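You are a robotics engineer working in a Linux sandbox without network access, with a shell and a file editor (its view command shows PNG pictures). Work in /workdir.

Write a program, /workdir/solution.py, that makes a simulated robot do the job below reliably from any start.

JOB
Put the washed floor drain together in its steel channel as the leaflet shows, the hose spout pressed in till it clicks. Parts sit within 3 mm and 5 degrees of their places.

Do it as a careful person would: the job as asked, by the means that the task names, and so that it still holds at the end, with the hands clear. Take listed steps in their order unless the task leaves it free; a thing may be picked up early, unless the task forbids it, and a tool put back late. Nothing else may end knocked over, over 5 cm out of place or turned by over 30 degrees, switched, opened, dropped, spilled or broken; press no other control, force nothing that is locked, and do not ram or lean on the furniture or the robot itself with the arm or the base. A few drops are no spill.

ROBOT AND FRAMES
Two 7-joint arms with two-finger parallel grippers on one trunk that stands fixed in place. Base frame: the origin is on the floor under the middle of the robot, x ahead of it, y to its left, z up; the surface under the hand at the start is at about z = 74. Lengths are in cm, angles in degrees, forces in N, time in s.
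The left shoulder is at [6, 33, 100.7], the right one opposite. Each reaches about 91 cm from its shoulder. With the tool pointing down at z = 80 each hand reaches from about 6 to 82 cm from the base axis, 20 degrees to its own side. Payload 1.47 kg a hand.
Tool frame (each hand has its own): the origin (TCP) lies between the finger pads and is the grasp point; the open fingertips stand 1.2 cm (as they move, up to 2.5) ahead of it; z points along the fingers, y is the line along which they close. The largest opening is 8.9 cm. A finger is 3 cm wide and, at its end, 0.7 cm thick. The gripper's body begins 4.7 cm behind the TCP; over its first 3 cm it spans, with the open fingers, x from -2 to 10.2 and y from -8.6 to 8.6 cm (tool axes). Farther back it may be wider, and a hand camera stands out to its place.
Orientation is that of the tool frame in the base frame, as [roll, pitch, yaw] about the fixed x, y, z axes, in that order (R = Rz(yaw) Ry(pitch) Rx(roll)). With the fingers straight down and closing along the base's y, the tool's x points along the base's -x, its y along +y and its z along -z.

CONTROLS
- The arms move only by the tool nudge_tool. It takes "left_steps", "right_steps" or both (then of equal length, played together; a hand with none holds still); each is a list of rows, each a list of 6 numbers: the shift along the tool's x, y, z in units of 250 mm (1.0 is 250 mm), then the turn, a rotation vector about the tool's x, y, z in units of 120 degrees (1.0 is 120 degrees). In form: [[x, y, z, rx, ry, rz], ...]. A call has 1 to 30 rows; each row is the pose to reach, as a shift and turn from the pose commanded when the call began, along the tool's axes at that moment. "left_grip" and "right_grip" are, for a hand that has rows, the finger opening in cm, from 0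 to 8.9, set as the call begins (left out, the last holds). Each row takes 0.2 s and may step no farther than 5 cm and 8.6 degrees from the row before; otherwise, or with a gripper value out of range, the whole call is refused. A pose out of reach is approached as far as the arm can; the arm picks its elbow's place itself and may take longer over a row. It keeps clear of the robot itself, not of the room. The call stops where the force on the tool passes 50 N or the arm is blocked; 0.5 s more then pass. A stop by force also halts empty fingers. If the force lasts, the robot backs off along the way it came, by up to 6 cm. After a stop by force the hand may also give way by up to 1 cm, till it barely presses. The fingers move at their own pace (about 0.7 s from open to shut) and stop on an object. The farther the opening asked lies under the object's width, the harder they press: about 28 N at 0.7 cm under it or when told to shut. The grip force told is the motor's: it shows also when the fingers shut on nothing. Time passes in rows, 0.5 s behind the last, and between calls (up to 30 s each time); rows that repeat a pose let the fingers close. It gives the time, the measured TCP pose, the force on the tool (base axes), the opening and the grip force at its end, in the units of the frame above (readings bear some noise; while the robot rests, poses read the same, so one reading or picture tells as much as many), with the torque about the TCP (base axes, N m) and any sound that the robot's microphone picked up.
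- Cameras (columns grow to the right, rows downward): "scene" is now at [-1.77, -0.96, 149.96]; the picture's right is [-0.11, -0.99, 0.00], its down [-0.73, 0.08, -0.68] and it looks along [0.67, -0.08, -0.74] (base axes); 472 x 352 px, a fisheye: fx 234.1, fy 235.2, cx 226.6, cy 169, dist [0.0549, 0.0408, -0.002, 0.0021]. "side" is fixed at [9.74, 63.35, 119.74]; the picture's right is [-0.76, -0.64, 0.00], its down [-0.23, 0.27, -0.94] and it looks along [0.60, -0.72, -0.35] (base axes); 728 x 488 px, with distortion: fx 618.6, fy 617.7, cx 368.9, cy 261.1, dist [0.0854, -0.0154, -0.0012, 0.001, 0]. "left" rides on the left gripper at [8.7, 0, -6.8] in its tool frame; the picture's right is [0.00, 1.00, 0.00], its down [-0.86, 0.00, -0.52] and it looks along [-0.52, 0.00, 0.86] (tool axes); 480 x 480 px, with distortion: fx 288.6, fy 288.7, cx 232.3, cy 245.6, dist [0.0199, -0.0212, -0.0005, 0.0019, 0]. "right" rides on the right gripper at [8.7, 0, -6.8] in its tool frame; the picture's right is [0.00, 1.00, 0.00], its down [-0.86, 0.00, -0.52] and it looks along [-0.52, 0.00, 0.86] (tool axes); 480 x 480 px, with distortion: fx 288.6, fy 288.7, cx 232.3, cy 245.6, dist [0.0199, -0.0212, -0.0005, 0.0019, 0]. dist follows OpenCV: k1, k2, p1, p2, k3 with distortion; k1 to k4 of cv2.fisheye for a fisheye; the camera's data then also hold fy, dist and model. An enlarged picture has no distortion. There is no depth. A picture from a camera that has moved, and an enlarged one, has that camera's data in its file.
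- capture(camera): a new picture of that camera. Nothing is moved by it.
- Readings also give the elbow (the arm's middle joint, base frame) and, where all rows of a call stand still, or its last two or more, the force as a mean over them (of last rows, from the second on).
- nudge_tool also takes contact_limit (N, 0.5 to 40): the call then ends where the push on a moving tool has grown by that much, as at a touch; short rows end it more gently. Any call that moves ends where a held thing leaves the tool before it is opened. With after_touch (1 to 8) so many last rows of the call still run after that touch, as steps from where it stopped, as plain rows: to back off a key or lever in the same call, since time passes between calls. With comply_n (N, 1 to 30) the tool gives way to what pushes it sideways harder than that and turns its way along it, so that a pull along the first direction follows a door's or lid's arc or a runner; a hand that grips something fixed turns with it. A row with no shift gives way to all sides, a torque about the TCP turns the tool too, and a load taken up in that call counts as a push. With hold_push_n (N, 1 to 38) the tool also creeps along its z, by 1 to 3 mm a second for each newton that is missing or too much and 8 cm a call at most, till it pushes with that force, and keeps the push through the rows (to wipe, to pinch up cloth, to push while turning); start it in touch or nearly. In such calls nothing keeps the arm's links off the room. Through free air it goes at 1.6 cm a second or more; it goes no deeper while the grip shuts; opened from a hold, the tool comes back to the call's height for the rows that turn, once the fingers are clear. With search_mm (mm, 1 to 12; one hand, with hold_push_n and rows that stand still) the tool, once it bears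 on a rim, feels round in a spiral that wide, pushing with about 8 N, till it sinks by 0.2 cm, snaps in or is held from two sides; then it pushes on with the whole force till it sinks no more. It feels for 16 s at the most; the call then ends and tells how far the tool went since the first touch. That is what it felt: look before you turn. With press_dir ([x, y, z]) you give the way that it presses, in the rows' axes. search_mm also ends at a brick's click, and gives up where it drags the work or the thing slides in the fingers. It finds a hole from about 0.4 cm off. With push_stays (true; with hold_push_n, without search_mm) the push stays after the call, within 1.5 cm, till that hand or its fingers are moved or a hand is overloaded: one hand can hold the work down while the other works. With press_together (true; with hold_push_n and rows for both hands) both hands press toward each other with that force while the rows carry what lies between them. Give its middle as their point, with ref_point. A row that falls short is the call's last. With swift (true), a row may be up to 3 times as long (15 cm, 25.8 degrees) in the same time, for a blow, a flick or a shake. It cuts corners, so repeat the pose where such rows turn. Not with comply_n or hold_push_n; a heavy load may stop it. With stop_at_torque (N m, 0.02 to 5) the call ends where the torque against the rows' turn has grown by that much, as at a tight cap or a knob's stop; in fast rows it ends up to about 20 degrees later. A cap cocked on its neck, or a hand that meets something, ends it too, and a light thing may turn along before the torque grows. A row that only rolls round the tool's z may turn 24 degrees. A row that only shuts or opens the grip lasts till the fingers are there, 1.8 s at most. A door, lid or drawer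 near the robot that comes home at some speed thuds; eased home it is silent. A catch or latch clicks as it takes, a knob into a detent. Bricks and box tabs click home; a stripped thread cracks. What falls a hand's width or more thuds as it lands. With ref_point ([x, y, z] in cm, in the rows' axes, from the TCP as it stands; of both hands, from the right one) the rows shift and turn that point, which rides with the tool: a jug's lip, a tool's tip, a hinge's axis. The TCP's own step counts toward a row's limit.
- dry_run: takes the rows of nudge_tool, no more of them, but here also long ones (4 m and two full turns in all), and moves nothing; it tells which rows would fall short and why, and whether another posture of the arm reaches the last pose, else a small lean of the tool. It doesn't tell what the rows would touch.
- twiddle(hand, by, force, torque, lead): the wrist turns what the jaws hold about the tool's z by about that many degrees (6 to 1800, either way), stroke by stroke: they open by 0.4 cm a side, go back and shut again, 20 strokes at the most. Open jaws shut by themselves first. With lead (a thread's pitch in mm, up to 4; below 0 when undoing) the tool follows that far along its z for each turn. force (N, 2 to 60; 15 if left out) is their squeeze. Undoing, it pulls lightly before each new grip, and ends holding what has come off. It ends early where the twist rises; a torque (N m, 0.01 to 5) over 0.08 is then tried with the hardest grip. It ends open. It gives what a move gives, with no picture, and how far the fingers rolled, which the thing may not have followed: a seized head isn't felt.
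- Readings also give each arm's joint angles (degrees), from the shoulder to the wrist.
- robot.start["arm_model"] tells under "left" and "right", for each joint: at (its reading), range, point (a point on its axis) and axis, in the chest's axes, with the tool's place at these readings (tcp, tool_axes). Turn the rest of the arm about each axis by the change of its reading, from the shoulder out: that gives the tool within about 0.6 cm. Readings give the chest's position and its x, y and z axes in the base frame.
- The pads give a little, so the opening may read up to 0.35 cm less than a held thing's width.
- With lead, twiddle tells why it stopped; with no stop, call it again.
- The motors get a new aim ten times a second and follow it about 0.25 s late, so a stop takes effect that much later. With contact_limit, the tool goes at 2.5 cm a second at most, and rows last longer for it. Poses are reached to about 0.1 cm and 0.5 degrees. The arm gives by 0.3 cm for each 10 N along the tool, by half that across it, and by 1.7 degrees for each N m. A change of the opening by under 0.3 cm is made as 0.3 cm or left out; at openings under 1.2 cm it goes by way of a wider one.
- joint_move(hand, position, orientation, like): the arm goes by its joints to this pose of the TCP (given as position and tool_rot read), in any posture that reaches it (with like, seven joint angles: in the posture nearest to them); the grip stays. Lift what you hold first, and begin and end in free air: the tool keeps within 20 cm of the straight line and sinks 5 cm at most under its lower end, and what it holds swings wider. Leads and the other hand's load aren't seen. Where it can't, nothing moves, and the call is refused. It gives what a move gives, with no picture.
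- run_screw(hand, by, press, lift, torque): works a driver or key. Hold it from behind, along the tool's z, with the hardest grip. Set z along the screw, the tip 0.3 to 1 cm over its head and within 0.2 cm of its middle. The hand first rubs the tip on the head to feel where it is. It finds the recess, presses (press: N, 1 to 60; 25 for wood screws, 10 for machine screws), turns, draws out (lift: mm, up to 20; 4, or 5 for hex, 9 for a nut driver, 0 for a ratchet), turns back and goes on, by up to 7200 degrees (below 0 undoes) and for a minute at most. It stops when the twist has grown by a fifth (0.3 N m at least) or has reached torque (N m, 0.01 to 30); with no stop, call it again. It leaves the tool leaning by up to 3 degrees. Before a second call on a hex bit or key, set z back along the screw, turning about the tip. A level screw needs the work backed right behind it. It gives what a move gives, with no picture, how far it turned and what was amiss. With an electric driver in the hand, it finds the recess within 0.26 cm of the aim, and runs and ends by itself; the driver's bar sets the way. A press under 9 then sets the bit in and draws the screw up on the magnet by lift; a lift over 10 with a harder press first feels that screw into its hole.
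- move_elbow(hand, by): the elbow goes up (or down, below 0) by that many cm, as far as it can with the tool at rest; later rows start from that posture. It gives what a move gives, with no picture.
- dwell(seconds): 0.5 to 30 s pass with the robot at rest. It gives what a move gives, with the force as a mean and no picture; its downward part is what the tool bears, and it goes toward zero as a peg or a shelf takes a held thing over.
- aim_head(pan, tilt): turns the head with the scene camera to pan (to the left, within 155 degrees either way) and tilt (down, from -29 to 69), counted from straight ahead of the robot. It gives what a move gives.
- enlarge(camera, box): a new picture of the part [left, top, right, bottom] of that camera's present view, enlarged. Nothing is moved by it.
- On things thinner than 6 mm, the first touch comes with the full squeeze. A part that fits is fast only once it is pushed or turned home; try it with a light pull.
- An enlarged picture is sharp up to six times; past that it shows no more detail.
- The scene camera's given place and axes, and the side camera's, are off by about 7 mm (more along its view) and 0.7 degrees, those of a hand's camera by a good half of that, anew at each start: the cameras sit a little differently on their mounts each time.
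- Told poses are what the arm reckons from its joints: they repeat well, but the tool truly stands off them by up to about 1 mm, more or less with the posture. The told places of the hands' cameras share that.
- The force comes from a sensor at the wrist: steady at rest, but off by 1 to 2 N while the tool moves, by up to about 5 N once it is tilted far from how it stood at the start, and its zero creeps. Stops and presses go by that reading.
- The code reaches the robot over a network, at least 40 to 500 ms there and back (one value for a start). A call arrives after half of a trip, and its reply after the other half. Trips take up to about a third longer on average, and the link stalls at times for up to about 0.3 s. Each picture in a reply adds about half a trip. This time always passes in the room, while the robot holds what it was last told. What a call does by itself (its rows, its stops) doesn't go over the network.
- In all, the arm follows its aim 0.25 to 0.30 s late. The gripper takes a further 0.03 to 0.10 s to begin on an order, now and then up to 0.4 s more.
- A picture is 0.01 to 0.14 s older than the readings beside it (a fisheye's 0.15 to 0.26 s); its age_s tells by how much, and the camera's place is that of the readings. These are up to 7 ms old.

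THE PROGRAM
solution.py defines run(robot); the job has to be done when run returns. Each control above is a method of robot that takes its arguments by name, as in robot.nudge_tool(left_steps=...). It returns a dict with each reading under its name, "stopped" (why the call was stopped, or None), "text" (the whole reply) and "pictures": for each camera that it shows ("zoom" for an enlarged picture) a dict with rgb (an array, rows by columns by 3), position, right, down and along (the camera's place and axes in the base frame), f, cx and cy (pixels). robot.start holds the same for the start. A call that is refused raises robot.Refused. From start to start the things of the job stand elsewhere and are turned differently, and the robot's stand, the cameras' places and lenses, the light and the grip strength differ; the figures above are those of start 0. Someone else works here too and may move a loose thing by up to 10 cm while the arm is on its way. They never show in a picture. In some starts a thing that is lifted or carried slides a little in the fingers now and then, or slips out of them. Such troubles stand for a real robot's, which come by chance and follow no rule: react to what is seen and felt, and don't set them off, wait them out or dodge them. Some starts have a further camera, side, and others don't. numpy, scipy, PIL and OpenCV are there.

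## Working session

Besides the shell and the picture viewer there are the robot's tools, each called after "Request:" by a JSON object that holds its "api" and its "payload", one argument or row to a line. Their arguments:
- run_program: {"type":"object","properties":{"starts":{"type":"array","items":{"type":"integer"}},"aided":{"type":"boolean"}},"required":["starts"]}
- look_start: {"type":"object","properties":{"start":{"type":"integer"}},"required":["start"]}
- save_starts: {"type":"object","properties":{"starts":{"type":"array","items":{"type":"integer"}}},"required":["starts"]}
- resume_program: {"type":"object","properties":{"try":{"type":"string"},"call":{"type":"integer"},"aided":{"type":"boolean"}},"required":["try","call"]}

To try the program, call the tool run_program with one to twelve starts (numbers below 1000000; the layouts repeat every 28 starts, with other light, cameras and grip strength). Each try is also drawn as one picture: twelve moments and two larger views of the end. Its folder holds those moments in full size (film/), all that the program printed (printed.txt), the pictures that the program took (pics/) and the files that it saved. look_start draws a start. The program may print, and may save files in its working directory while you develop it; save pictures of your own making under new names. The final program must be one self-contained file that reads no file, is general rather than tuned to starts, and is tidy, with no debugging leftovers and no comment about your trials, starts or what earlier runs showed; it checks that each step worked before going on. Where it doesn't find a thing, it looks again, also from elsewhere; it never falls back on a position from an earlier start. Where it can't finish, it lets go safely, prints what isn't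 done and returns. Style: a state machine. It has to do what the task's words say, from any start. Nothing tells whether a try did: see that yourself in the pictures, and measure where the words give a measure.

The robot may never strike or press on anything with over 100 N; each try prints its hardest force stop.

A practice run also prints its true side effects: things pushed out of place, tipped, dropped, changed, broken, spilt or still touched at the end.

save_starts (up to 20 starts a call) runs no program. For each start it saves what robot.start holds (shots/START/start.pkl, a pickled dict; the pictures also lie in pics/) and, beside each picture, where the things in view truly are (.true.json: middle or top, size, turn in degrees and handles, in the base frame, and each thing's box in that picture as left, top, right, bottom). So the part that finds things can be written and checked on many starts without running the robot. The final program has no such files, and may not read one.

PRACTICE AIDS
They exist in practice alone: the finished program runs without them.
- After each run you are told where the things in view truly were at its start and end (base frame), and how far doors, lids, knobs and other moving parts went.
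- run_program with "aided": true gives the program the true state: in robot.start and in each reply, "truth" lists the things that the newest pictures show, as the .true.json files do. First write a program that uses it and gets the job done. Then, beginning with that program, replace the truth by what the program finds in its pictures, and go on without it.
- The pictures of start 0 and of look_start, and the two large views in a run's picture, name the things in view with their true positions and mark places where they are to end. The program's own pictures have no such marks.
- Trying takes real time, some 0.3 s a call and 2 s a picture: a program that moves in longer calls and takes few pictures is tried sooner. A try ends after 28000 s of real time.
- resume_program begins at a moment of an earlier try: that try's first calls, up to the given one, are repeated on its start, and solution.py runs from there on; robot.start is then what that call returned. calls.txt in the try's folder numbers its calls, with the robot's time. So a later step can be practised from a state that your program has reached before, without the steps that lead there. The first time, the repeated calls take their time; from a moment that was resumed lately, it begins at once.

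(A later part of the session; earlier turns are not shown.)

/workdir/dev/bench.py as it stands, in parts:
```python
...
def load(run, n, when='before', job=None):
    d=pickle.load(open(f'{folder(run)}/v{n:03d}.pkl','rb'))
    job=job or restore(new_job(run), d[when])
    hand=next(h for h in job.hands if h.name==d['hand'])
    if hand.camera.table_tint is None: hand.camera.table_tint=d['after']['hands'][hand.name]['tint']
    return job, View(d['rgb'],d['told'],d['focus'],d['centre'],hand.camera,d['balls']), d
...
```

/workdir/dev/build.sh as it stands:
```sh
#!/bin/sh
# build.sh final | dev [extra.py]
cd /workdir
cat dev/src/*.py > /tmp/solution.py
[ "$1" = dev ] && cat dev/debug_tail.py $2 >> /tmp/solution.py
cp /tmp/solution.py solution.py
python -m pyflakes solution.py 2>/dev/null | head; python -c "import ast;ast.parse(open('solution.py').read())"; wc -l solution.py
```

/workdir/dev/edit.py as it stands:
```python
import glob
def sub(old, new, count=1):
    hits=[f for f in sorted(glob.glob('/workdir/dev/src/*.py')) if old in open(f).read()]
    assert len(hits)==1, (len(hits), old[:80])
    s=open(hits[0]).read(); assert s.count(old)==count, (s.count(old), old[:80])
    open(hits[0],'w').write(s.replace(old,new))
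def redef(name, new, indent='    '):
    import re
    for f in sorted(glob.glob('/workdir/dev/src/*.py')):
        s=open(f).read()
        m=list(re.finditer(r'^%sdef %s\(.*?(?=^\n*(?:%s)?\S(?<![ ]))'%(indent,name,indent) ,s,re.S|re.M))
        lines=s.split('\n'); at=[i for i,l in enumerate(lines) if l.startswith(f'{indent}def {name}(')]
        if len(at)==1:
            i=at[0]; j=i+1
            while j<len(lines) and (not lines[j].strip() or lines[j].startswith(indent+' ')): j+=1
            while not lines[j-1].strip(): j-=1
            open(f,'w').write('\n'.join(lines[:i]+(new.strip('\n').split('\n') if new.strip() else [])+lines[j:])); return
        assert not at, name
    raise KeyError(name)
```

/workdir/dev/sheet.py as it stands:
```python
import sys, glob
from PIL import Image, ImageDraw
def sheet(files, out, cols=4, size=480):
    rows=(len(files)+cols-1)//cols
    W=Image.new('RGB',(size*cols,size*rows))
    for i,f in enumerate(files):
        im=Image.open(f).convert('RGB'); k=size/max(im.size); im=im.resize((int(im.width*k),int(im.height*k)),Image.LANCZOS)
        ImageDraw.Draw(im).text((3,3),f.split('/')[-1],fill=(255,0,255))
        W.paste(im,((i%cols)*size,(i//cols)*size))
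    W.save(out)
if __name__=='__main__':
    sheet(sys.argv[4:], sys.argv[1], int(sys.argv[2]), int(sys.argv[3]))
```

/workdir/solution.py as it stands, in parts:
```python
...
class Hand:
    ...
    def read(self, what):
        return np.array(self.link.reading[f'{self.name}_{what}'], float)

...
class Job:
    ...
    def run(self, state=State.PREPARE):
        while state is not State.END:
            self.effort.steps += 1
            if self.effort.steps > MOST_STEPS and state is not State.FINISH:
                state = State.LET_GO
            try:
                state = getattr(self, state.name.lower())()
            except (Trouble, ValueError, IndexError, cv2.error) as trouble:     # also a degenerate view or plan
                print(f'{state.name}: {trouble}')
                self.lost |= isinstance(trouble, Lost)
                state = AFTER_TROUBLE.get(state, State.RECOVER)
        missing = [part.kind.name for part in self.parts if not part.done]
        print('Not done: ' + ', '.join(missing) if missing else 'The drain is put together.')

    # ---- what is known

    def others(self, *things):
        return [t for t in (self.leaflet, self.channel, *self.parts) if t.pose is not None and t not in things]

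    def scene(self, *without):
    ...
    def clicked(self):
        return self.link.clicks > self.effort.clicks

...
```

```bash
cd /workdir; rm -rf dev/src_v9; cp -r dev/src dev/src_v9; dev/build.sh final; cp solution.py dev/final_v4.py; awk 'length>120' solution.py | head; python - <<'EOF'
import ast,re,collections
s=open('/workdir/solution.py').read(); t=ast.parse(s)
words=collections.Counter(re.findall(r'[A-Za-z_]\w*',s))
states={m.lower() for m in re.findall(r'^    ([A-Z_]+) = auto',s,re.M)}
for n in ast.walk(t):
    names=[]
    if isinstance(n,(ast.FunctionDef,ast.ClassDef)): names=[n.name]
    elif isinstance(n,(ast.Import,ast.ImportFrom)): names=[(a.asname or a.name) for a in n.names]
    elif isinstance(n,ast.Name) and isinstance(n.ctx,ast.Store): names=[n.id]
    for k in names:
        if words[k]<2 and k not in states and not k.startswith('__'): print('unused',k)
for f in ast.walk(t):
    if isinstance(f,ast.FunctionDef):
        st={n.id for n in ast.walk(f) if isinstance(n,ast.Name) and isinstance(n.ctx,ast.Store)}|{a.arg for a in f.args.args}
        ld={n.id for n in ast.walk(f) if isinstance(n,ast.Name) and isinstance(n.ctx,ast.Load)}
        for k in st-ld-{'_','self'}: print('unused local',f.name,k)
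print(re.findall(r'open\(|pickle|truth|imwrite|start \d+',s))
EOF
```

```text
2250 solution.py
[]
```

Request:
{"api": "run_program", "payload": {
  "starts": [87,88,89,90,91,92,93,94,95,96,97,98]
}}

```text
start 87: the program ran to its end; ended at 937 s after 418 calls; force stops 0; side effects: none; picture: runs/070_start87/film.png
truly, at the start (base frame, cm): drain channel middle [53.8, 5.3, 79.3], turned -82.0 degrees; drain seal middle [73.5, 2.0, 75.2], turned -59.0 degrees; odour trap middle [51.1, 33.8, 76.7], turned -82.0 degrees; dip tube middle [73.9, 40.6, 76.4], turned -90.0 degrees; hair basket middle [71.0, 30.5, 75.4], turned 67.0 degrees; hair comb middle [58.0, -27.4, 75.1], turned -21.0 degrees; hair comb middle [43.4, -36.7, 75.1], turned -167.0 degrees; drain grate middle [76.8, -36.8, 75.0], turned -82.0 degrees; hose spout middle [63.6, -43.2, 75.8], turned 95.0 degrees
truly, at the end (base frame, cm): drain channel middle [53.8, 5.3, 79.3], turned -82.0 degrees; drain seal middle [53.9, 5.3, 78.9], turned -3.0 degrees; odour trap middle [53.9, 5.4, 78.3], turned -75.0 degrees; dip tube middle [53.9, 5.4, 79.4], turned -83.0 degrees; hair basket middle [53.9, 5.3, 82.4], turned 77.0 degrees; hair comb middle [55.0, -3.4, 82.6], turned -82.0 degrees; hair comb middle [52.7, 14.0, 82.6], turned -82.0 degrees; drain grate middle [53.9, 5.3, 85.0], turned -82.0 degrees; hose spout middle [53.9, 5.3, 87.7], turned -40.0 degrees
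The seal sits within 0.5 mm and 0.2 degrees of its place.
The odour trap sits within 0.8 mm and 0.2 degrees of its place.
The dip tube sits within 0.7 mm and 0.2 degrees of its place.
The hair basket sits within 0.6 mm and 0.4 degrees of its place.
The hair comb sits within 0.6 mm and 0.4 degrees of its place.
The hair comb sits within 0.7 mm and 0.3 degrees of its place.
The grate sits within 0.8 mm and 0.4 degrees of its place.
The hose spout sits within 0.2 mm and 0.0 degrees of its place.
The drain is put together.

start 88: the program ran to its end; ended at 955 s after 479 calls; force stops 0; side effects: none; picture: runs/070_start88/film.png
truly, at the start (base frame, cm): drain channel middle [51.4, -8.9, 79.3], turned -146.0 degrees; drain seal middle [53.5, 10.8, 75.2], turned -4.0 degrees; odour trap middle [72.5, 8.6, 76.7], turned 5.0 degrees; dip tube middle [65.4, 8.9, 76.4], turned 179.0 degrees; hair basket middle [52.9, 21.6, 75.4], turned 143.0 degrees; hair comb middle [42.3, -26.1, 75.1], turned -80.0 degrees; hair comb middle [78.6, -1.3, 75.1], turned -24.0 degrees; drain grate middle [75.2, -38.5, 75.0], turned -88.0 degrees; hose spout middle [59.6, -29.8, 75.8], turned 115.0 degrees
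truly, at the end (base frame, cm): drain channel middle [51.4, -8.9, 79.3], turned -145.0 degrees; drain seal middle [51.4, -8.9, 78.9], turned 0.0 degrees; odour trap middle [51.4, -8.9, 78.3], turned 8.0 degrees; dip tube middle [51.5, -8.9, 79.4], turned 177.0 degrees; hair basket middle [51.5, -8.9, 82.4], turned 145.0 degrees; hair comb middle [44.1, -14.0, 82.6], turned 35.0 degrees; hair comb middle [58.7, -4.0, 82.6], turned 35.0 degrees; drain grate middle [51.3, -9.0, 85.0], turned 35.0 degrees; hose spout middle [51.3, -9.0, 87.7], turned -70.0 degrees
The seal sits within 0.7 mm and 0.2 degrees of its place.
The odour trap sits within 0.2 mm and 0.2 degrees of its place.
The dip tube sits within 0.7 mm and 0.4 degrees of its place.
The hair basket sits within 1.2 mm and 0.3 degrees of its place.
The hair comb sits within 1.0 mm and 1.1 degrees of its place.
PICK: the hair comb is not where it was
The hair comb sits within 0.8 mm and 0.5 degrees of its place.
The grate sits within 0.7 mm and 0.5 degrees of its place.
The hose spout sits within 0.3 mm and 0.1 degrees of its place.
The drain is put together.

start 89: the program ran to its end; ended at 906 s after 463 calls; force stops 0; side effects: none; picture: runs/070_start89/film.png
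truly, at the start (base frame, cm): drain channel middle [49.5, 11.2, 79.3], turned -67.0 degrees; drain seal middle [69.1, 0.6, 75.2], turned -27.0 degrees; odour trap middle [69.7, 16.6, 76.7], turned -130.0 degrees; dip tube middle [65.8, 40.2, 76.4], turned 77.0 degrees; hair basket middle [75.6, 30.1, 75.4], turned -147.0 degrees; hair comb middle [66.1, -15.2, 75.1], turned 58.0 degrees; hair comb middle [76.1, -37.5, 75.1], turned 24.0 degrees; drain grate middle [88.1, -31.1, 75.0], turned 94.0 degrees; hose spout middle [41.0, -33.3, 75.8], turned -178.0 degrees
truly, at the end (base frame, cm): drain channel middle [49.6, 11.2, 79.3], turned -67.0 degrees; drain seal middle [49.6, 11.2, 78.9], turned -28.0 degrees; odour trap middle [49.6, 11.2, 78.4], turned -139.0 degrees; dip tube middle [49.7, 11.2, 79.4], turned 81.0 degrees; hair basket middle [49.7, 11.2, 82.5], turned 151.0 degrees; hair comb middle [53.1, 3.1, 82.6], turned 113.0 degrees; hair comb middle [46.1, 19.3, 82.6], turned -67.0 degrees; drain grate middle [49.6, 11.2, 85.0], turned 113.0 degrees; hose spout middle [49.6, 11.2, 87.7], turned -67.0 degrees
The seal sits within 0.7 mm and 0.2 degrees of its place.
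The odour trap sits within 1.1 mm and 0.4 degrees of its place.
The dip tube sits within 1.0 mm and 0.4 degrees of its place.
PICK: the hair basket has slipped out of the fingers
The hair basket sits within 0.9 mm and 0.2 degrees of its place.
The hair comb sits within 1.1 mm and 0.5 degrees of its place.
PICK: the hair comb has slipped out of the fingers
The hair comb sits within 0.8 mm and 0.2 degrees of its place.
The grate sits within 0.4 mm and 0.1 degrees of its place.
The hose spout sits within 0.5 mm and 0.2 degrees of its place.
The drain is put together.

start 90: the program ran to its end; ended at 847 s after 399 calls; force stops 0; side effects: none; picture: runs/070_start90/film.png
truly, at the start (base frame, cm): drain channel middle [49.1, 11.7, 79.3], turned -5.0 degrees; drain seal middle [46.7, 26.8, 75.2], turned -129.0 degrees; odour trap middle [74.8, 47.6, 76.7], turned 14.0 degrees; dip tube middle [47.7, 42.3, 76.4], turned 73.0 degrees; hair basket middle [74.9, 16.4, 75.4], turned 48.0 degrees; hair comb middle [45.3, -6.4, 75.1], turned 140.0 degrees; hair comb middle [72.8, 0.5, 75.1], turned -176.0 degrees; drain grate middle [77.5, -16.5, 75.0], turned 9.0 degrees; hose spout middle [63.3, -29.5, 75.8], turned 126.0 degrees
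truly, at the end (base frame, cm): drain channel middle [49.1, 11.7, 79.3], turned -5.0 degrees; drain seal middle [49.1, 11.8, 78.9], turned -128.0 degrees; odour trap middle [49.1, 11.8, 78.4], turned 44.0 degrees; dip tube middle [49.1, 11.7, 79.4], turned 77.0 degrees; hair basket middle [49.1, 11.7, 82.5], turned 91.0 degrees; hair comb middle [40.3, 12.5, 82.6], turned 175.0 degrees; hair comb middle [57.8, 11.1, 82.6], turned 175.0 degrees; drain grate middle [49.0, 11.6, 85.0], turned -5.0 degrees; hose spout middle [49.0, 11.6, 87.7], turned -66.0 degrees
The seal sits within 0.6 mm and 0.3 degrees of its place.
The odour trap sits within 1.1 mm and 0.8 degrees of its place.
The dip tube sits within 1.2 mm and 1.0 degrees of its place.
The hair basket sits within 0.3 mm and 0.2 degrees of its place.
The hair comb sits within 0.7 mm and 0.9 degrees of its place.
The hair comb sits within 0.9 mm and 0.9 degrees of its place.
The grate sits within 1.4 mm and 0.2 degrees of its place.
The hose spout sits within 1.2 mm and 0.5 degrees of its place.
The drain is put together.

start 91: the program ran to its end; ended at 896 s after 441 calls; force stops 0; side effects: none; picture: runs/070_start91/film.png
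truly, at the start (base frame, cm): drain channel middle [61.7, 3.8, 79.3], turned -91.0 degrees; drain seal middle [48.9, 9.4, 75.2], turned 105.0 degrees; odour trap middle [73.2, 30.1, 76.7], turned -139.0 degrees; dip tube middle [64.2, 45.8, 76.4], turned 146.0 degrees; hair basket middle [74.3, 20.7, 75.4], turned 82.0 degrees; hair comb middle [53.3, -17.1, 75.1], turned 94.0 degrees; hair comb middle [45.3, -4.6, 75.1], turned -164.0 degrees; drain grate middle [82.9, -29.5, 75.0], turned -86.0 degrees; hose spout middle [56.3, -26.9, 75.8], turned 108.0 degrees
truly, at the end (base frame, cm): drain channel middle [61.7, 3.8, 79.3], turned -91.0 degrees; drain seal middle [61.7, 3.8, 78.9], turned 66.0 degrees; odour trap middle [61.7, 3.9, 78.3], turned -143.0 degrees; dip tube middle [61.8, 3.9, 79.4], turned 139.0 degrees; hair basket middle [61.7, 3.8, 82.4], turned 90.0 degrees; hair comb middle [61.6, -5.0, 82.6], turned 90.0 degrees; hair comb middle [61.8, 12.6, 82.6], turned -91.0 degrees; drain grate middle [61.6, 3.7, 85.0], turned -91.0 degrees; hose spout middle [61.6, 3.7, 87.7], turned -61.0 degrees
The seal sits within 0.8 mm and 0.2 degrees of its place.
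The odour trap sits within 0.8 mm and 0.2 degrees of its place.
The dip tube sits within 1.0 mm and 0.1 degrees of its place.
The hair basket sits within 0.9 mm and 0.3 degrees of its place.
The hair comb sits within 1.2 mm and 0.7 degrees of its place.
The hair comb sits within 0.8 mm and 1.1 degrees of its place.
The grate sits within 0.5 mm and 0.3 degrees of its place.
The hose spout sits within 0.2 mm and 0.2 degrees of its place.
The drain is put together.

start 92: the program ran to its end; ended at 1075 s after 462 calls; force stops 0; side effects: none; picture: runs/070_start92/film.png
truly, at the start (base frame, cm): drain channel middle [64.3, -6.5, 79.3], turned -153.0 degrees; drain seal middle [57.7, 12.1, 75.2], turned 127.0 degrees; odour trap middle [62.7, 24.2, 76.7], turned 22.0 degrees; dip tube middle [47.8, 28.4, 76.4], turned 96.0 degrees; hair basket middle [75.0, 14.3, 75.4], turned 2.0 degrees; hair comb middle [64.6, -31.3, 75.1], turned 6.0 degrees; hair comb middle [44.4, -30.7, 75.1], turned -75.0 degrees; drain grate middle [84.2, -37.3, 75.0], turned -143.0 degrees; hose spout middle [48.2, -24.5, 75.8], turned -98.0 degrees
truly, at the end (base frame, cm): drain channel middle [64.3, -6.5, 79.3], turned -153.0 degrees; drain seal middle [64.4, -6.5, 78.9], turned 98.0 degrees; odour trap middle [64.4, -6.5, 78.4], turned 19.0 degrees; dip tube middle [64.4, -6.5, 79.4], turned 94.0 degrees; hair basket middle [64.4, -6.5, 82.5], turned 3.0 degrees; hair comb middle [72.2, -2.5, 82.6], turned 26.0 degrees; hair comb middle [56.5, -10.5, 82.6], turned -153.0 degrees; drain grate middle [64.4, -6.6, 85.0], turned -153.0 degrees; hose spout middle [64.4, -6.6, 87.7], turned 56.0 degrees
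The seal sits within 0.5 mm and 0.1 degrees of its place.
The odour trap sits within 1.2 mm and 0.4 degrees of its place.
The dip tube sits within 0.9 mm and 0.2 degrees of its place.
The hair basket sits within 0.9 mm and 0.4 degrees of its place.
The hair comb sits within 0.7 mm and 0.9 degrees of its place.
The hair comb sits within 0.7 mm and 1.1 degrees of its place.
The grate sits within 0.4 mm and 0.3 degrees of its place.
The hose spout sits within 0.2 mm and 0.2 degrees of its place.
The drain is put together.

start 93: the program ran to its end; ended at 1008 s after 446 calls; force stops 0; side effects: none; picture: runs/070_start93/film.png
truly, at the start (base frame, cm): drain channel middle [53.1, 15.9, 79.3], turned -95.0 degrees; drain seal middle [65.0, 47.9, 75.2], turned 133.0 degrees; odour trap middle [73.6, 20.8, 76.7], turned -75.0 degrees; dip tube middle [60.5, 38.7, 76.4], turned 13.0 degrees; hair basket middle [72.0, 12.1, 75.4], turned 136.0 degrees; hair comb middle [66.2, -5.2, 75.1], turned -110.0 degrees; hair comb middle [64.0, -19.6, 75.1], turned -10.0 degrees; drain grate middle [82.7, -18.1, 75.0], turned -84.0 degrees; hose spout middle [54.4, -20.2, 75.8], turned 99.0 degrees
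truly, at the end (base frame, cm): drain channel middle [53.2, 15.9, 79.3], turned -95.0 degrees; drain seal middle [53.2, 15.9, 78.9], turned 130.0 degrees; odour trap middle [53.2, 16.0, 78.3], turned -81.0 degrees; dip tube middle [53.3, 15.9, 79.4], turned 7.0 degrees; hair basket middle [53.3, 15.9, 82.4], turned 139.0 degrees; hair comb middle [52.5, 7.2, 82.6], turned -95.0 degrees; hair comb middle [53.8, 24.7, 82.6], turned 85.0 degrees; drain grate middle [53.2, 15.9, 85.0], turned -95.0 degrees; hose spout middle [53.2, 15.9, 87.7], turned 54.0 degrees
The seal sits within 0.7 mm and 0.8 degrees of its place.
The odour trap sits within 0.8 mm and 0.7 degrees of its place.
The dip tube sits within 0.2 mm and 0.0 degrees of its place.
The hair basket sits within 1.5 mm and 0.8 degrees of its place.
The hair comb sits within 0.6 mm and 0.6 degrees of its place.
The hair comb sits within 0.5 mm and 0.7 degrees of its place.
SEAT: the grate has slipped out of the fingers
The grate sits within 0.9 mm and 0.5 degrees of its place.
The hose spout sits within 0.1 mm and 0.1 degrees of its place.
The drain is put together.

start 94: the program ran to its end; ended at 937 s after 433 calls; force stops 0; side effects: none; picture: runs/070_start94/film.png
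truly, at the start (base frame, cm): drain channel middle [49.3, 10.6, 79.3], turned 6.0 degrees; drain seal middle [70.1, 3.2, 75.2], turned -93.0 degrees; odour trap middle [70.6, 19.6, 76.7], turned 72.0 degrees; dip tube middle [55.5, 35.9, 76.4], turned 155.0 degrees; hair basket middle [50.6, 25.1, 75.4], turned 153.0 degrees; hair comb middle [60.9, -7.9, 75.1], turned -6.0 degrees; hair comb middle [47.9, -20.9, 75.1], turned -32.0 degrees; drain grate middle [85.5, -23.8, 75.0], turned 2.0 degrees; hose spout middle [71.6, -9.9, 75.8], turned 22.0 degrees
truly, at the end (base frame, cm): drain channel middle [49.3, 10.6, 79.3], turned 6.0 degrees; drain seal middle [49.4, 10.6, 78.9], turned -91.0 degrees; odour trap middle [49.3, 10.6, 78.3], turned 38.0 degrees; dip tube middle [49.4, 10.6, 79.4], turned 151.0 degrees; hair basket middle [49.4, 10.5, 82.4], turned 144.0 degrees; hair comb middle [40.5, 9.8, 82.6], turned 6.0 degrees; hair comb middle [58.0, 11.4, 82.6], turned 6.0 degrees; drain grate middle [49.3, 10.5, 85.0], turned 6.0 degrees; hose spout middle [49.3, 10.5, 87.7], turned -55.0 degrees
The seal sits within 0.6 mm and 0.2 degrees of its place.
The odour trap sits within 0.2 mm and 0.3 degrees of its place.
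The dip tube sits within 0.8 mm and 0.5 degrees of its place.
PICK: the hair basket has slipped out of the fingers
The hair basket sits within 1.3 mm and 0.7 degrees of its place.
The hair comb sits within 1.0 mm and 0.7 degrees of its place.
The hair comb sits within 1.2 mm and 1.3 degrees of its place.
The grate sits within 1.3 mm and 0.3 degrees of its place.
The hose spout sits within 0.3 mm and 0.1 degrees of its place.
The drain is put together.

start 95: the program ran to its end; ended at 958 s after 471 calls; force stops 0; side effects: none; picture: runs/070_start95/film.png
truly, at the start (base frame, cm): drain channel middle [58.6, 3.0, 79.3], turned -88.0 degrees; drain seal middle [52.9, 27.5, 75.2], turned 63.0 degrees; odour trap middle [61.8, 36.6, 76.7], turned 26.0 degrees; dip tube middle [73.5, 19.4, 76.4], turned 157.0 degrees; hair basket middle [76.9, -0.1, 75.4], turned 18.0 degrees; hair comb middle [45.0, -0.1, 75.1], turned -24.0 degrees; hair comb middle [52.2, -21.9, 75.1], turned 143.0 degrees; drain grate middle [80.1, -30.9, 75.0], turned -77.0 degrees; hose spout middle [58.9, -43.5, 75.8], turned -60.0 degrees
truly, at the end (base frame, cm): drain channel middle [58.7, 3.0, 79.3], turned -88.0 degrees; drain seal middle [58.7, 3.0, 78.9], turned 62.0 degrees; odour trap middle [58.6, 3.0, 78.3], turned 24.0 degrees; dip tube middle [58.6, 3.0, 79.4], turned 150.0 degrees; hair basket middle [58.6, 3.1, 82.4], turned -22.0 degrees; hair comb middle [58.4, 11.8, 82.6], turned 92.0 degrees; hair comb middle [59.1, -5.7, 82.6], turned 92.0 degrees; drain grate middle [58.7, 3.0, 85.0], turned -88.0 degrees; hose spout middle [58.7, 3.0, 87.7], turned -81.0 degrees
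The seal sits within 0.6 mm and 1.8 degrees of its place.
The odour trap sits within 1.6 mm and 0.1 degrees of its place.
The dip tube sits within 0.8 mm and 1.4 degrees of its place.
The hair basket sits within 1.0 mm and 0.1 degrees of its place.
The hair comb sits within 0.8 mm and 0.5 degrees of its place.
The hair comb sits within 2.6 mm and 0.6 degrees of its place.
The grate sits within 1.1 mm and 0.8 degrees of its place.
The hose spout sits within 0.8 mm and 1.0 degrees of its place.
The drain is put together.

start 96: the program ran to its end; ended at 947 s after 441 calls; force stops 0; side effects: none; picture: runs/070_start96/film.png
truly, at the start (base frame, cm): drain channel middle [62.5, -4.7, 79.3], turned 152.0 degrees; drain seal middle [57.0, 16.8, 75.2], turned 0.0 degrees; odour trap middle [76.1, 15.1, 76.7], turned 48.0 degrees; dip tube middle [62.9, 34.2, 76.4], turned -172.0 degrees; hair basket middle [66.8, 12.8, 75.4], turned 78.0 degrees; hair comb middle [62.5, -47.2, 75.1], turned 16.0 degrees; hair comb middle [69.3, -24.3, 75.1], turned 21.0 degrees; drain grate middle [86.0, -44.7, 75.0], turned -69.0 degrees; hose spout middle [68.5, -37.6, 75.8], turned -176.0 degrees
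truly, at the end (base frame, cm): drain channel middle [56.8, 3.0, 79.3], turned 152.0 degrees; drain seal middle [56.8, 2.9, 78.9], turned -58.0 degrees; odour trap middle [56.8, 2.9, 78.4], turned 96.0 degrees; dip tube middle [56.8, 2.9, 79.4], turned -164.0 degrees; hair basket middle [56.8, 2.9, 82.5], turned 70.0 degrees; hair comb middle [64.5, -1.1, 82.6], turned 152.0 degrees; hair comb middle [49.0, 7.1, 82.6], turned -28.0 degrees; drain grate middle [56.8, 2.9, 85.0], turned -27.0 degrees; hose spout middle [56.8, 2.9, 87.7], turned -72.0 degrees
PICK: the fingers met something
The seal sits within 0.5 mm and 0.5 degrees of its place.
The odour trap sits within 1.1 mm and 0.4 degrees of its place.
The dip tube sits within 1.4 mm and 0.2 degrees of its place.
The hair basket sits within 1.1 mm and 0.8 degrees of its place.
The hair comb sits within 0.4 mm and 0.3 degrees of its place.
PICK: the hair comb has slipped out of the fingers
The hair comb sits within 1.0 mm and 0.3 degrees of its place.
The grate sits within 1.0 mm and 0.4 degrees of its place.
The hose spout sits within 0.3 mm and 0.1 degrees of its place.
The drain is put together.

start 97: the program ran to its end; ended at 930 s after 442 calls; force stops 0; side effects: none; picture: runs/070_start97/film.png
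truly, at the start (base frame, cm): drain channel middle [52.7, -2.9, 79.3], turned 142.0 degrees; drain seal middle [79.7, 1.7, 75.2], turned 137.0 degrees; odour trap middle [73.7, 14.2, 76.7], turned -47.0 degrees; dip tube middle [80.8, 29.3, 76.4], turned -48.0 degrees; hair basket middle [62.6, 16.8, 75.4], turned -22.0 degrees; hair comb middle [66.0, -24.1, 75.1], turned 171.0 degrees; hair comb middle [74.8, -39.8, 75.1], turned 175.0 degrees; drain grate middle [88.3, -36.6, 75.0], turned -81.0 degrees; hose spout middle [69.2, -37.1, 75.8], turned -58.0 degrees
truly, at the end (base frame, cm): drain channel middle [52.7, -2.9, 79.3], turned 142.0 degrees; drain seal middle [52.8, -3.0, 78.9], turned 109.0 degrees; odour trap middle [52.8, -3.0, 78.4], turned -18.0 degrees; dip tube middle [52.8, -3.0, 79.4], turned -41.0 degrees; hair basket middle [52.8, -3.0, 82.5], turned -33.0 degrees; hair comb middle [59.6, -8.4, 82.6], turned 142.0 degrees; hair comb middle [45.8, 2.5, 82.6], turned -38.0 degrees; drain grate middle [52.8, -3.0, 85.0], turned -38.0 degrees; hose spout middle [52.8, -3.0, 87.7], turned -69.0 degrees
PICK: the seal is not where it was
The seal sits within 0.5 mm and 1.1 degrees of its place.
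The odour trap sits within 1.1 mm and 1.2 degrees of its place.
The dip tube sits within 0.5 mm and 0.6 degrees of its place.
The hair basket sits within 1.6 mm and 0.4 degrees of its place.
The hair comb sits within 0.4 mm and 0.6 degrees of its place.
The hair comb sits within 0.0 mm and 0.5 degrees of its place.
The grate sits within 1.0 mm and 0.9 degrees of its place.
The hose spout sits within 0.9 mm and 0.6 degrees of its place.
The drain is put together.

start 98: the program ran to its end; ended at 831 s after 418 calls; force stops 0; side effects: none; picture: runs/070_start98/film.png
truly, at the start (base frame, cm): drain channel middle [63.2, 13.3, 79.3], turned -180.0 degrees; drain seal middle [41.3, 18.1, 75.2], turned 18.0 degrees; odour trap middle [73.7, 38.2, 76.7], turned -75.0 degrees; dip tube middle [73.3, 48.1, 76.4], turned -105.0 degrees; hair basket middle [67.6, 26.5, 75.4], turned -95.0 degrees; hair comb middle [57.7, -3.7, 75.1], turned 71.0 degrees; hair comb middle [73.3, -0.4, 75.1], turned -93.0 degrees; drain grate middle [85.0, -23.9, 75.0], turned 111.0 degrees; hose spout middle [66.7, -32.7, 75.8], turned -58.0 degrees
truly, at the end (base frame, cm): drain channel middle [63.2, 13.3, 79.3], turned -180.0 degrees; drain seal middle [63.3, 13.3, 78.9], turned 52.0 degrees; odour trap middle [63.3, 13.3, 78.4], turned -51.0 degrees; dip tube middle [63.3, 13.3, 79.4], turned -109.0 degrees; hair basket middle [63.3, 13.3, 82.5], turned -114.0 degrees; hair comb middle [72.0, 13.3, 82.6], turned 1.0 degrees; hair comb middle [54.4, 13.3, 82.6], turned 1.0 degrees; drain grate middle [63.3, 13.3, 85.0], turned -180.0 degrees; hose spout middle [63.3, 13.3, 87.7], turned -73.0 degrees
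The seal sits within 0.5 mm and 0.3 degrees of its place.
The odour trap sits within 0.5 mm and 0.4 degrees of its place.
The dip tube sits within 0.9 mm and 0.5 degrees of its place.
The hair basket sits within 1.1 mm and 0.5 degrees of its place.
The hair comb sits within 1.1 mm and 0.6 degrees of its place.
The hair comb sits within 1.2 mm and 1.2 degrees of its place.
The grate sits within 0.9 mm and 0.7 degrees of its place.
The hose spout sits within 0.6 mm and 0.2 degrees of its place.
The drain is put together.
```

```bash
cd /workdir; ls runs/070_start96 runs/070_start96/film; ls runs/070_start96/pics | head -70 | tr '\n' ' '; head -c 900 runs/070_start96/calls.txt; for r in runs/070_*; do echo $r $(grep -ci 'click\|snap' $r/calls.txt); done
```

```text
runs/070_start96:
calls.txt
film
film.png
pics
printed.txt
solution.py

runs/070_start96/film:
00_0s.png
01_23s.png
02_71s.png
03_97s.png
04_173s.png
05_220s.png
06_313s.png
07_391s.png
08_539s.png
09_669s.png
10_874s.png
11_947s.png
000_left.json 000_left.png 000_right.json 000_right.png 000_scene.json 000_scene.png 000_side.json 000_side.png 008_zoom.json 008_zoom.png 014_zoom.json 014_zoom.png 024_zoom.json 024_zoom.png 028_zoom.json 028_zoom.png 033_zoom.json 033_zoom.png 038_zoom.json 038_zoom.png 042_zoom.json 042_zoom.png 045_zoom.json 045_zoom.png 052_zoom.json 052_zoom.png 056_zoom.json 056_zoom.png 064_zoom.json 064_zoom.png 068_zoom.json 068_zoom.png 072_zoom.json 072_zoom.png 076_zoom.json 076_zoom.png 080_zoom.json 080_zoom.png 082_zoom.json 082_zoom.png 087_zoom.json 087_zoom.png 091_zoom.json 091_zoom.png 093_zoom.json 093_zoom.png 097_zoom.json 097_zoom.png 099_zoom.json 099_zoom.png 102_zoom.json 102_zoom.png 104_zoom.json 104_zoom.png 108_zoom.json 108_zoom.png 112_zoom.json 112_zoom.png 113_zoom.json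 113_zoom.png 115_zoom.json 115_zoom.png 123_zoom.json 123_zoom.png 126_zoom.json 126_zoom.png 130_zoom.json 130_zoom.png 133_zoom.json 133_zoom.png 1 4.5 s joint_move
2 5.7 s dwell
3 9.0 s joint_move
4 10.2 s dwell
5 11.6 s aim_head
6 11.8 s enlarge
7 15.3 s nudge_tool
8 16.7 s move_elbow
9 18.8 s nudge_tool
10 20.0 s move_elbow
11 20.2 s enlarge
12 22.7 s nudge_tool
13 24.8 s nudge_tool
14 26.1 s move_elbow
15 28.3 s nudge_tool
16 29.6 s move_elbow
17 31.8 s nudge_tool
18 33.0 s move_elbow
19 33.2 s enlarge
20 40.2 s nudge_tool
21 41.4 s move_elbow
22 41.6 s enlarge
23 45.9 s nudge_tool
24 48.2 s nudge_tool
25 49.5 s move_elbow
26 49.6 s enlarge
27 54.9 s nudge_tool
28 57.8 s nudge_tool
29 59.4 s move_elbow
30 59.6 s enlarge
31 63.8 s nudge_tool
32 66.0 s nudge_tool
33 66.2 s enlarge
34 70.9 s nudge_tool
35 71.1 s enlarge
36 76.7 s nudge_tool
37 79.5 s nudge_tool
38 82.1 s nudge_tool
39 84.6 s nudge_tool
40 84.8 s enlarge
41 89.2 s nudge_tool
42 91.7 s nudge_tool
43 91.9 s enlarge
44 96.9 s nudge_tool
45 99.8 s nudge_tool
46 102.7 runs/070_start87 0
runs/070_start88 0
runs/070_start89 0
runs/070_start90 0
runs/070_start91 0
runs/070_start92 0
runs/070_start93 0
runs/070_start94 0
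runs/070_start95 0
runs/070_start96 0
runs/070_start97 0
runs/070_start98 0
```

View /workdir/runs/070_start96/film.png

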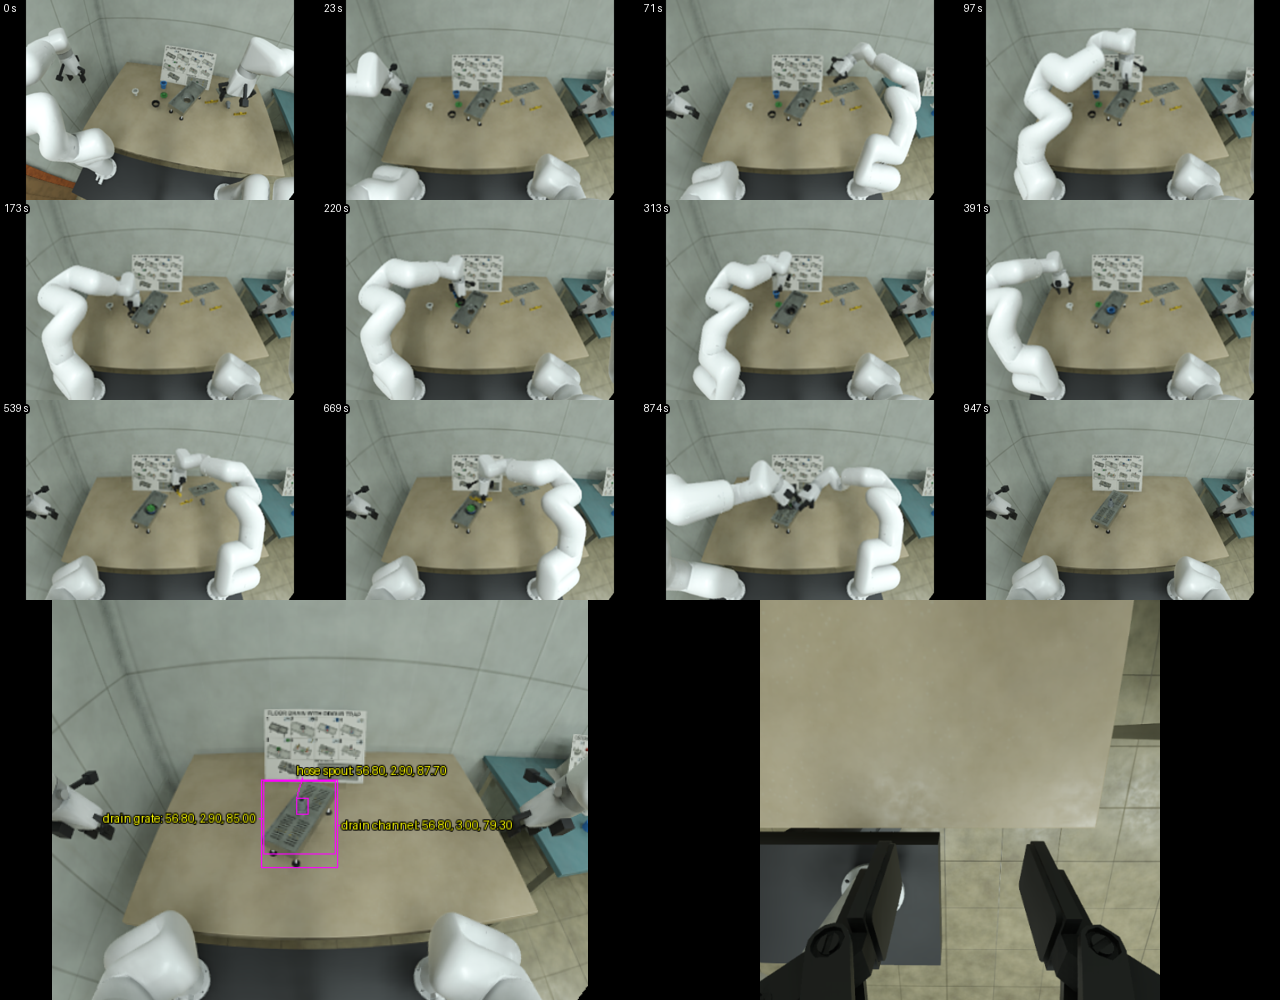

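```bash
cd /workdir; sed -n 60,92p runs/070_start96/calls.txt | tr '\n' ';'; python dev/sheet.py /tmp/a.png 4 400 runs/070_start96/pics/{087,091,093,097,099,102,104,108}_zoom.png; for n in 087 091 093 097 099 102 104 108; do python -c "
import json;d=json.load(open('runs/070_start96/pics/${n}_zoom.json'));print($((10#$n)),{k:d[k] for k in d if k in('position','clock','time','t')})"; done; for r in runs/070_*; do echo $r $(tail -24 $r/calls.txt | awk '{printf substr($4,1,1)}'); done
```

```text
60 161.5 s nudge_tool;61 161.7 s enlarge;62 168.0 s nudge_tool;63 168.2 s enlarge;64 173.1 s nudge_tool;65 174.8 s nudge_tool;66 178.1 s nudge_tool;67 178.3 s enlarge;68 182.7 s nudge_tool;69 184.9 s nudge_tool;70 185.1 s enlarge;71 190.7 s nudge_tool;72 190.9 s enlarge;73 194.4 s nudge_tool;74 196.9 s nudge_tool;75 197.1 s enlarge;76 201.7 s nudge_tool;77 201.9 s enlarge;78 206.8 s nudge_tool;79 207.0 s enlarge;80 210.1 s nudge_tool;81 210.3 s enlarge;82 212.2 s nudge_tool;83 214.2 s nudge_tool;84 216.3 s nudge_tool;85 216.5 s enlarge;86 219.7 s nudge_tool;87 221.8 s nudge_tool;88 222.0 s enlarge;89 222.5 s enlarge;90 227.8 s nudge_tool;91 228.0 s enlarge;92 230.2 s nudge_tool;87 {'position': [48.5, -13.04, 111.49]}
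91 {'position': [56.82, 18.08, 112.16]}
93 {'position': [59.38, 26.75, 94.63]}
97 {'position': [65.78, 11.87, 94.64]}
99 {'position': [65.09, 13.62, 96.82]}
102 {'position': [65.26, 13.62, 87.11]}
104 {'position': [65.27, 13.74, 84.1]}
108 {'position': [65.3, 13.79, 96.85]}
runs/070_start87 ennenennnnnnnnnnnennennm
runs/070_start88 nenennenennnnnnnennmennn
runs/070_start89 ennnenennenennnnnnennenn
runs/070_start90 nnnnenennenennnnnnennenn
runs/070_start91 nnenennenennnnnnnennennm
runs/070_start92 enennenennnnnnnnennnennm
runs/070_start93 nennennennnnnnmnennennnm
runs/070_start94 nnenennenennnnnnnennennm
runs/070_start95 nennenennnnnnnnnnennennm
runs/070_start96 nnenennmenennnnnnnennenn
runs/070_start97 ennenennnnnnnnnnnennennm
runs/070_start98 ennnnnnnnnnnnnnnnennennm
```

View /tmp/a.png

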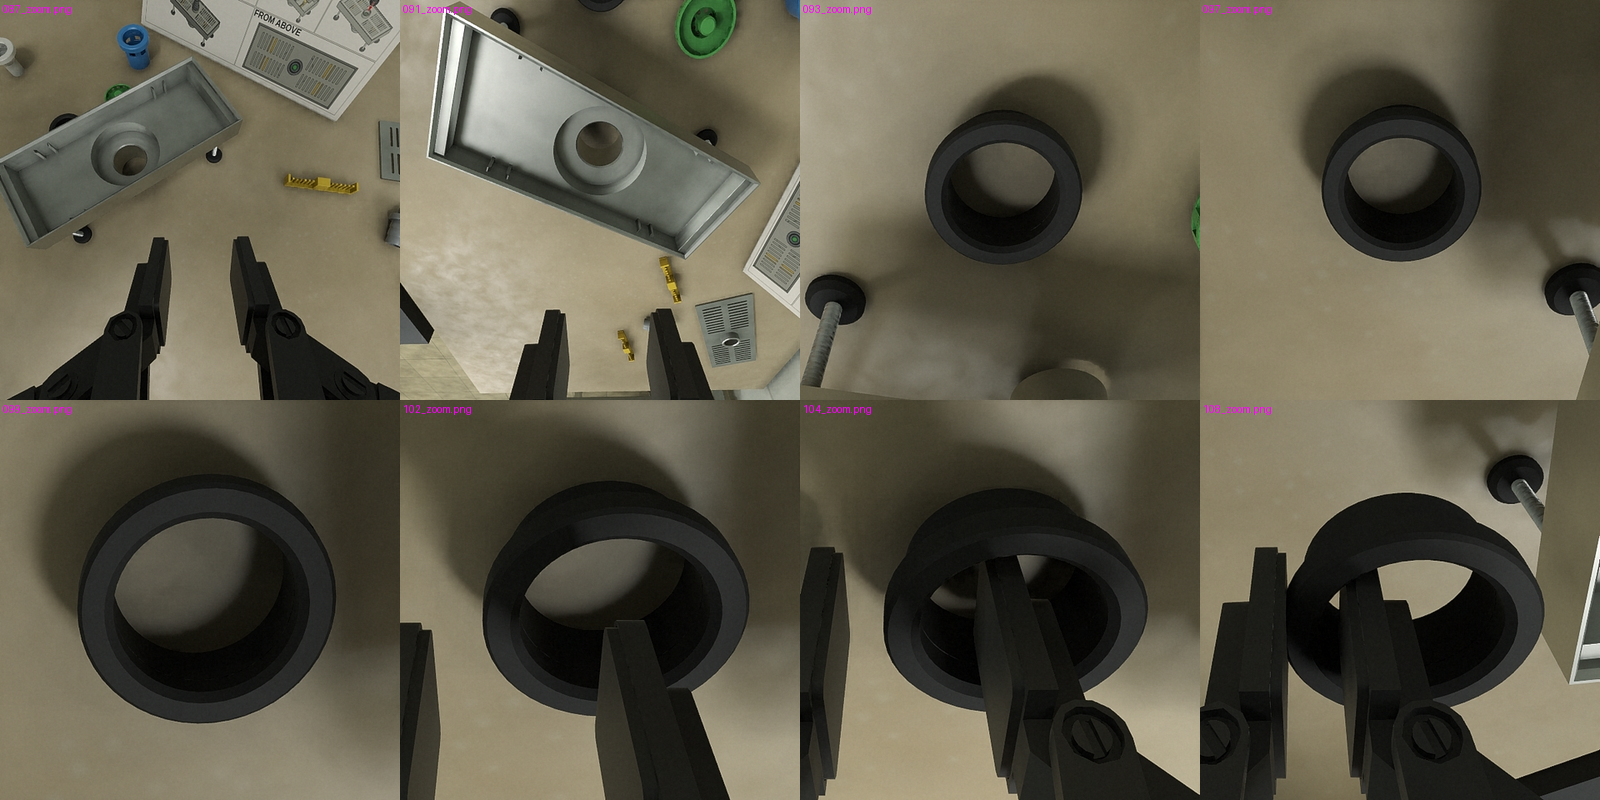

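```bash
cd /workdir; cat > /tmp/ed.py <<'EOF'
exec(open('/workdir/dev/edit.py').read())
sub('''        missing = [part.kind.name for part in self.parts if not part.done]
        print('Not done: ' + ', '.join(missing) if missing else 'The drain is put together.')
''','''        missing = [part.kind.name for part in self.parts if not part.done]
        if missing:
            print('Not done: ' + ', '.join(missing))
        elif not self.clicked:
            print('Not done: all parts sit in their places, but the hose spout was not heard to click.')
        else:
            print('The drain is put together, and the hose spout has clicked.')
''')
EOF
python /tmp/ed.py; cp -r dev/src dev/src_v10; dev/build.sh final; cp solution.py dev/final_v5.py; dev/build.sh dev
```

```text
2255 solution.py
2375 solution.py
```

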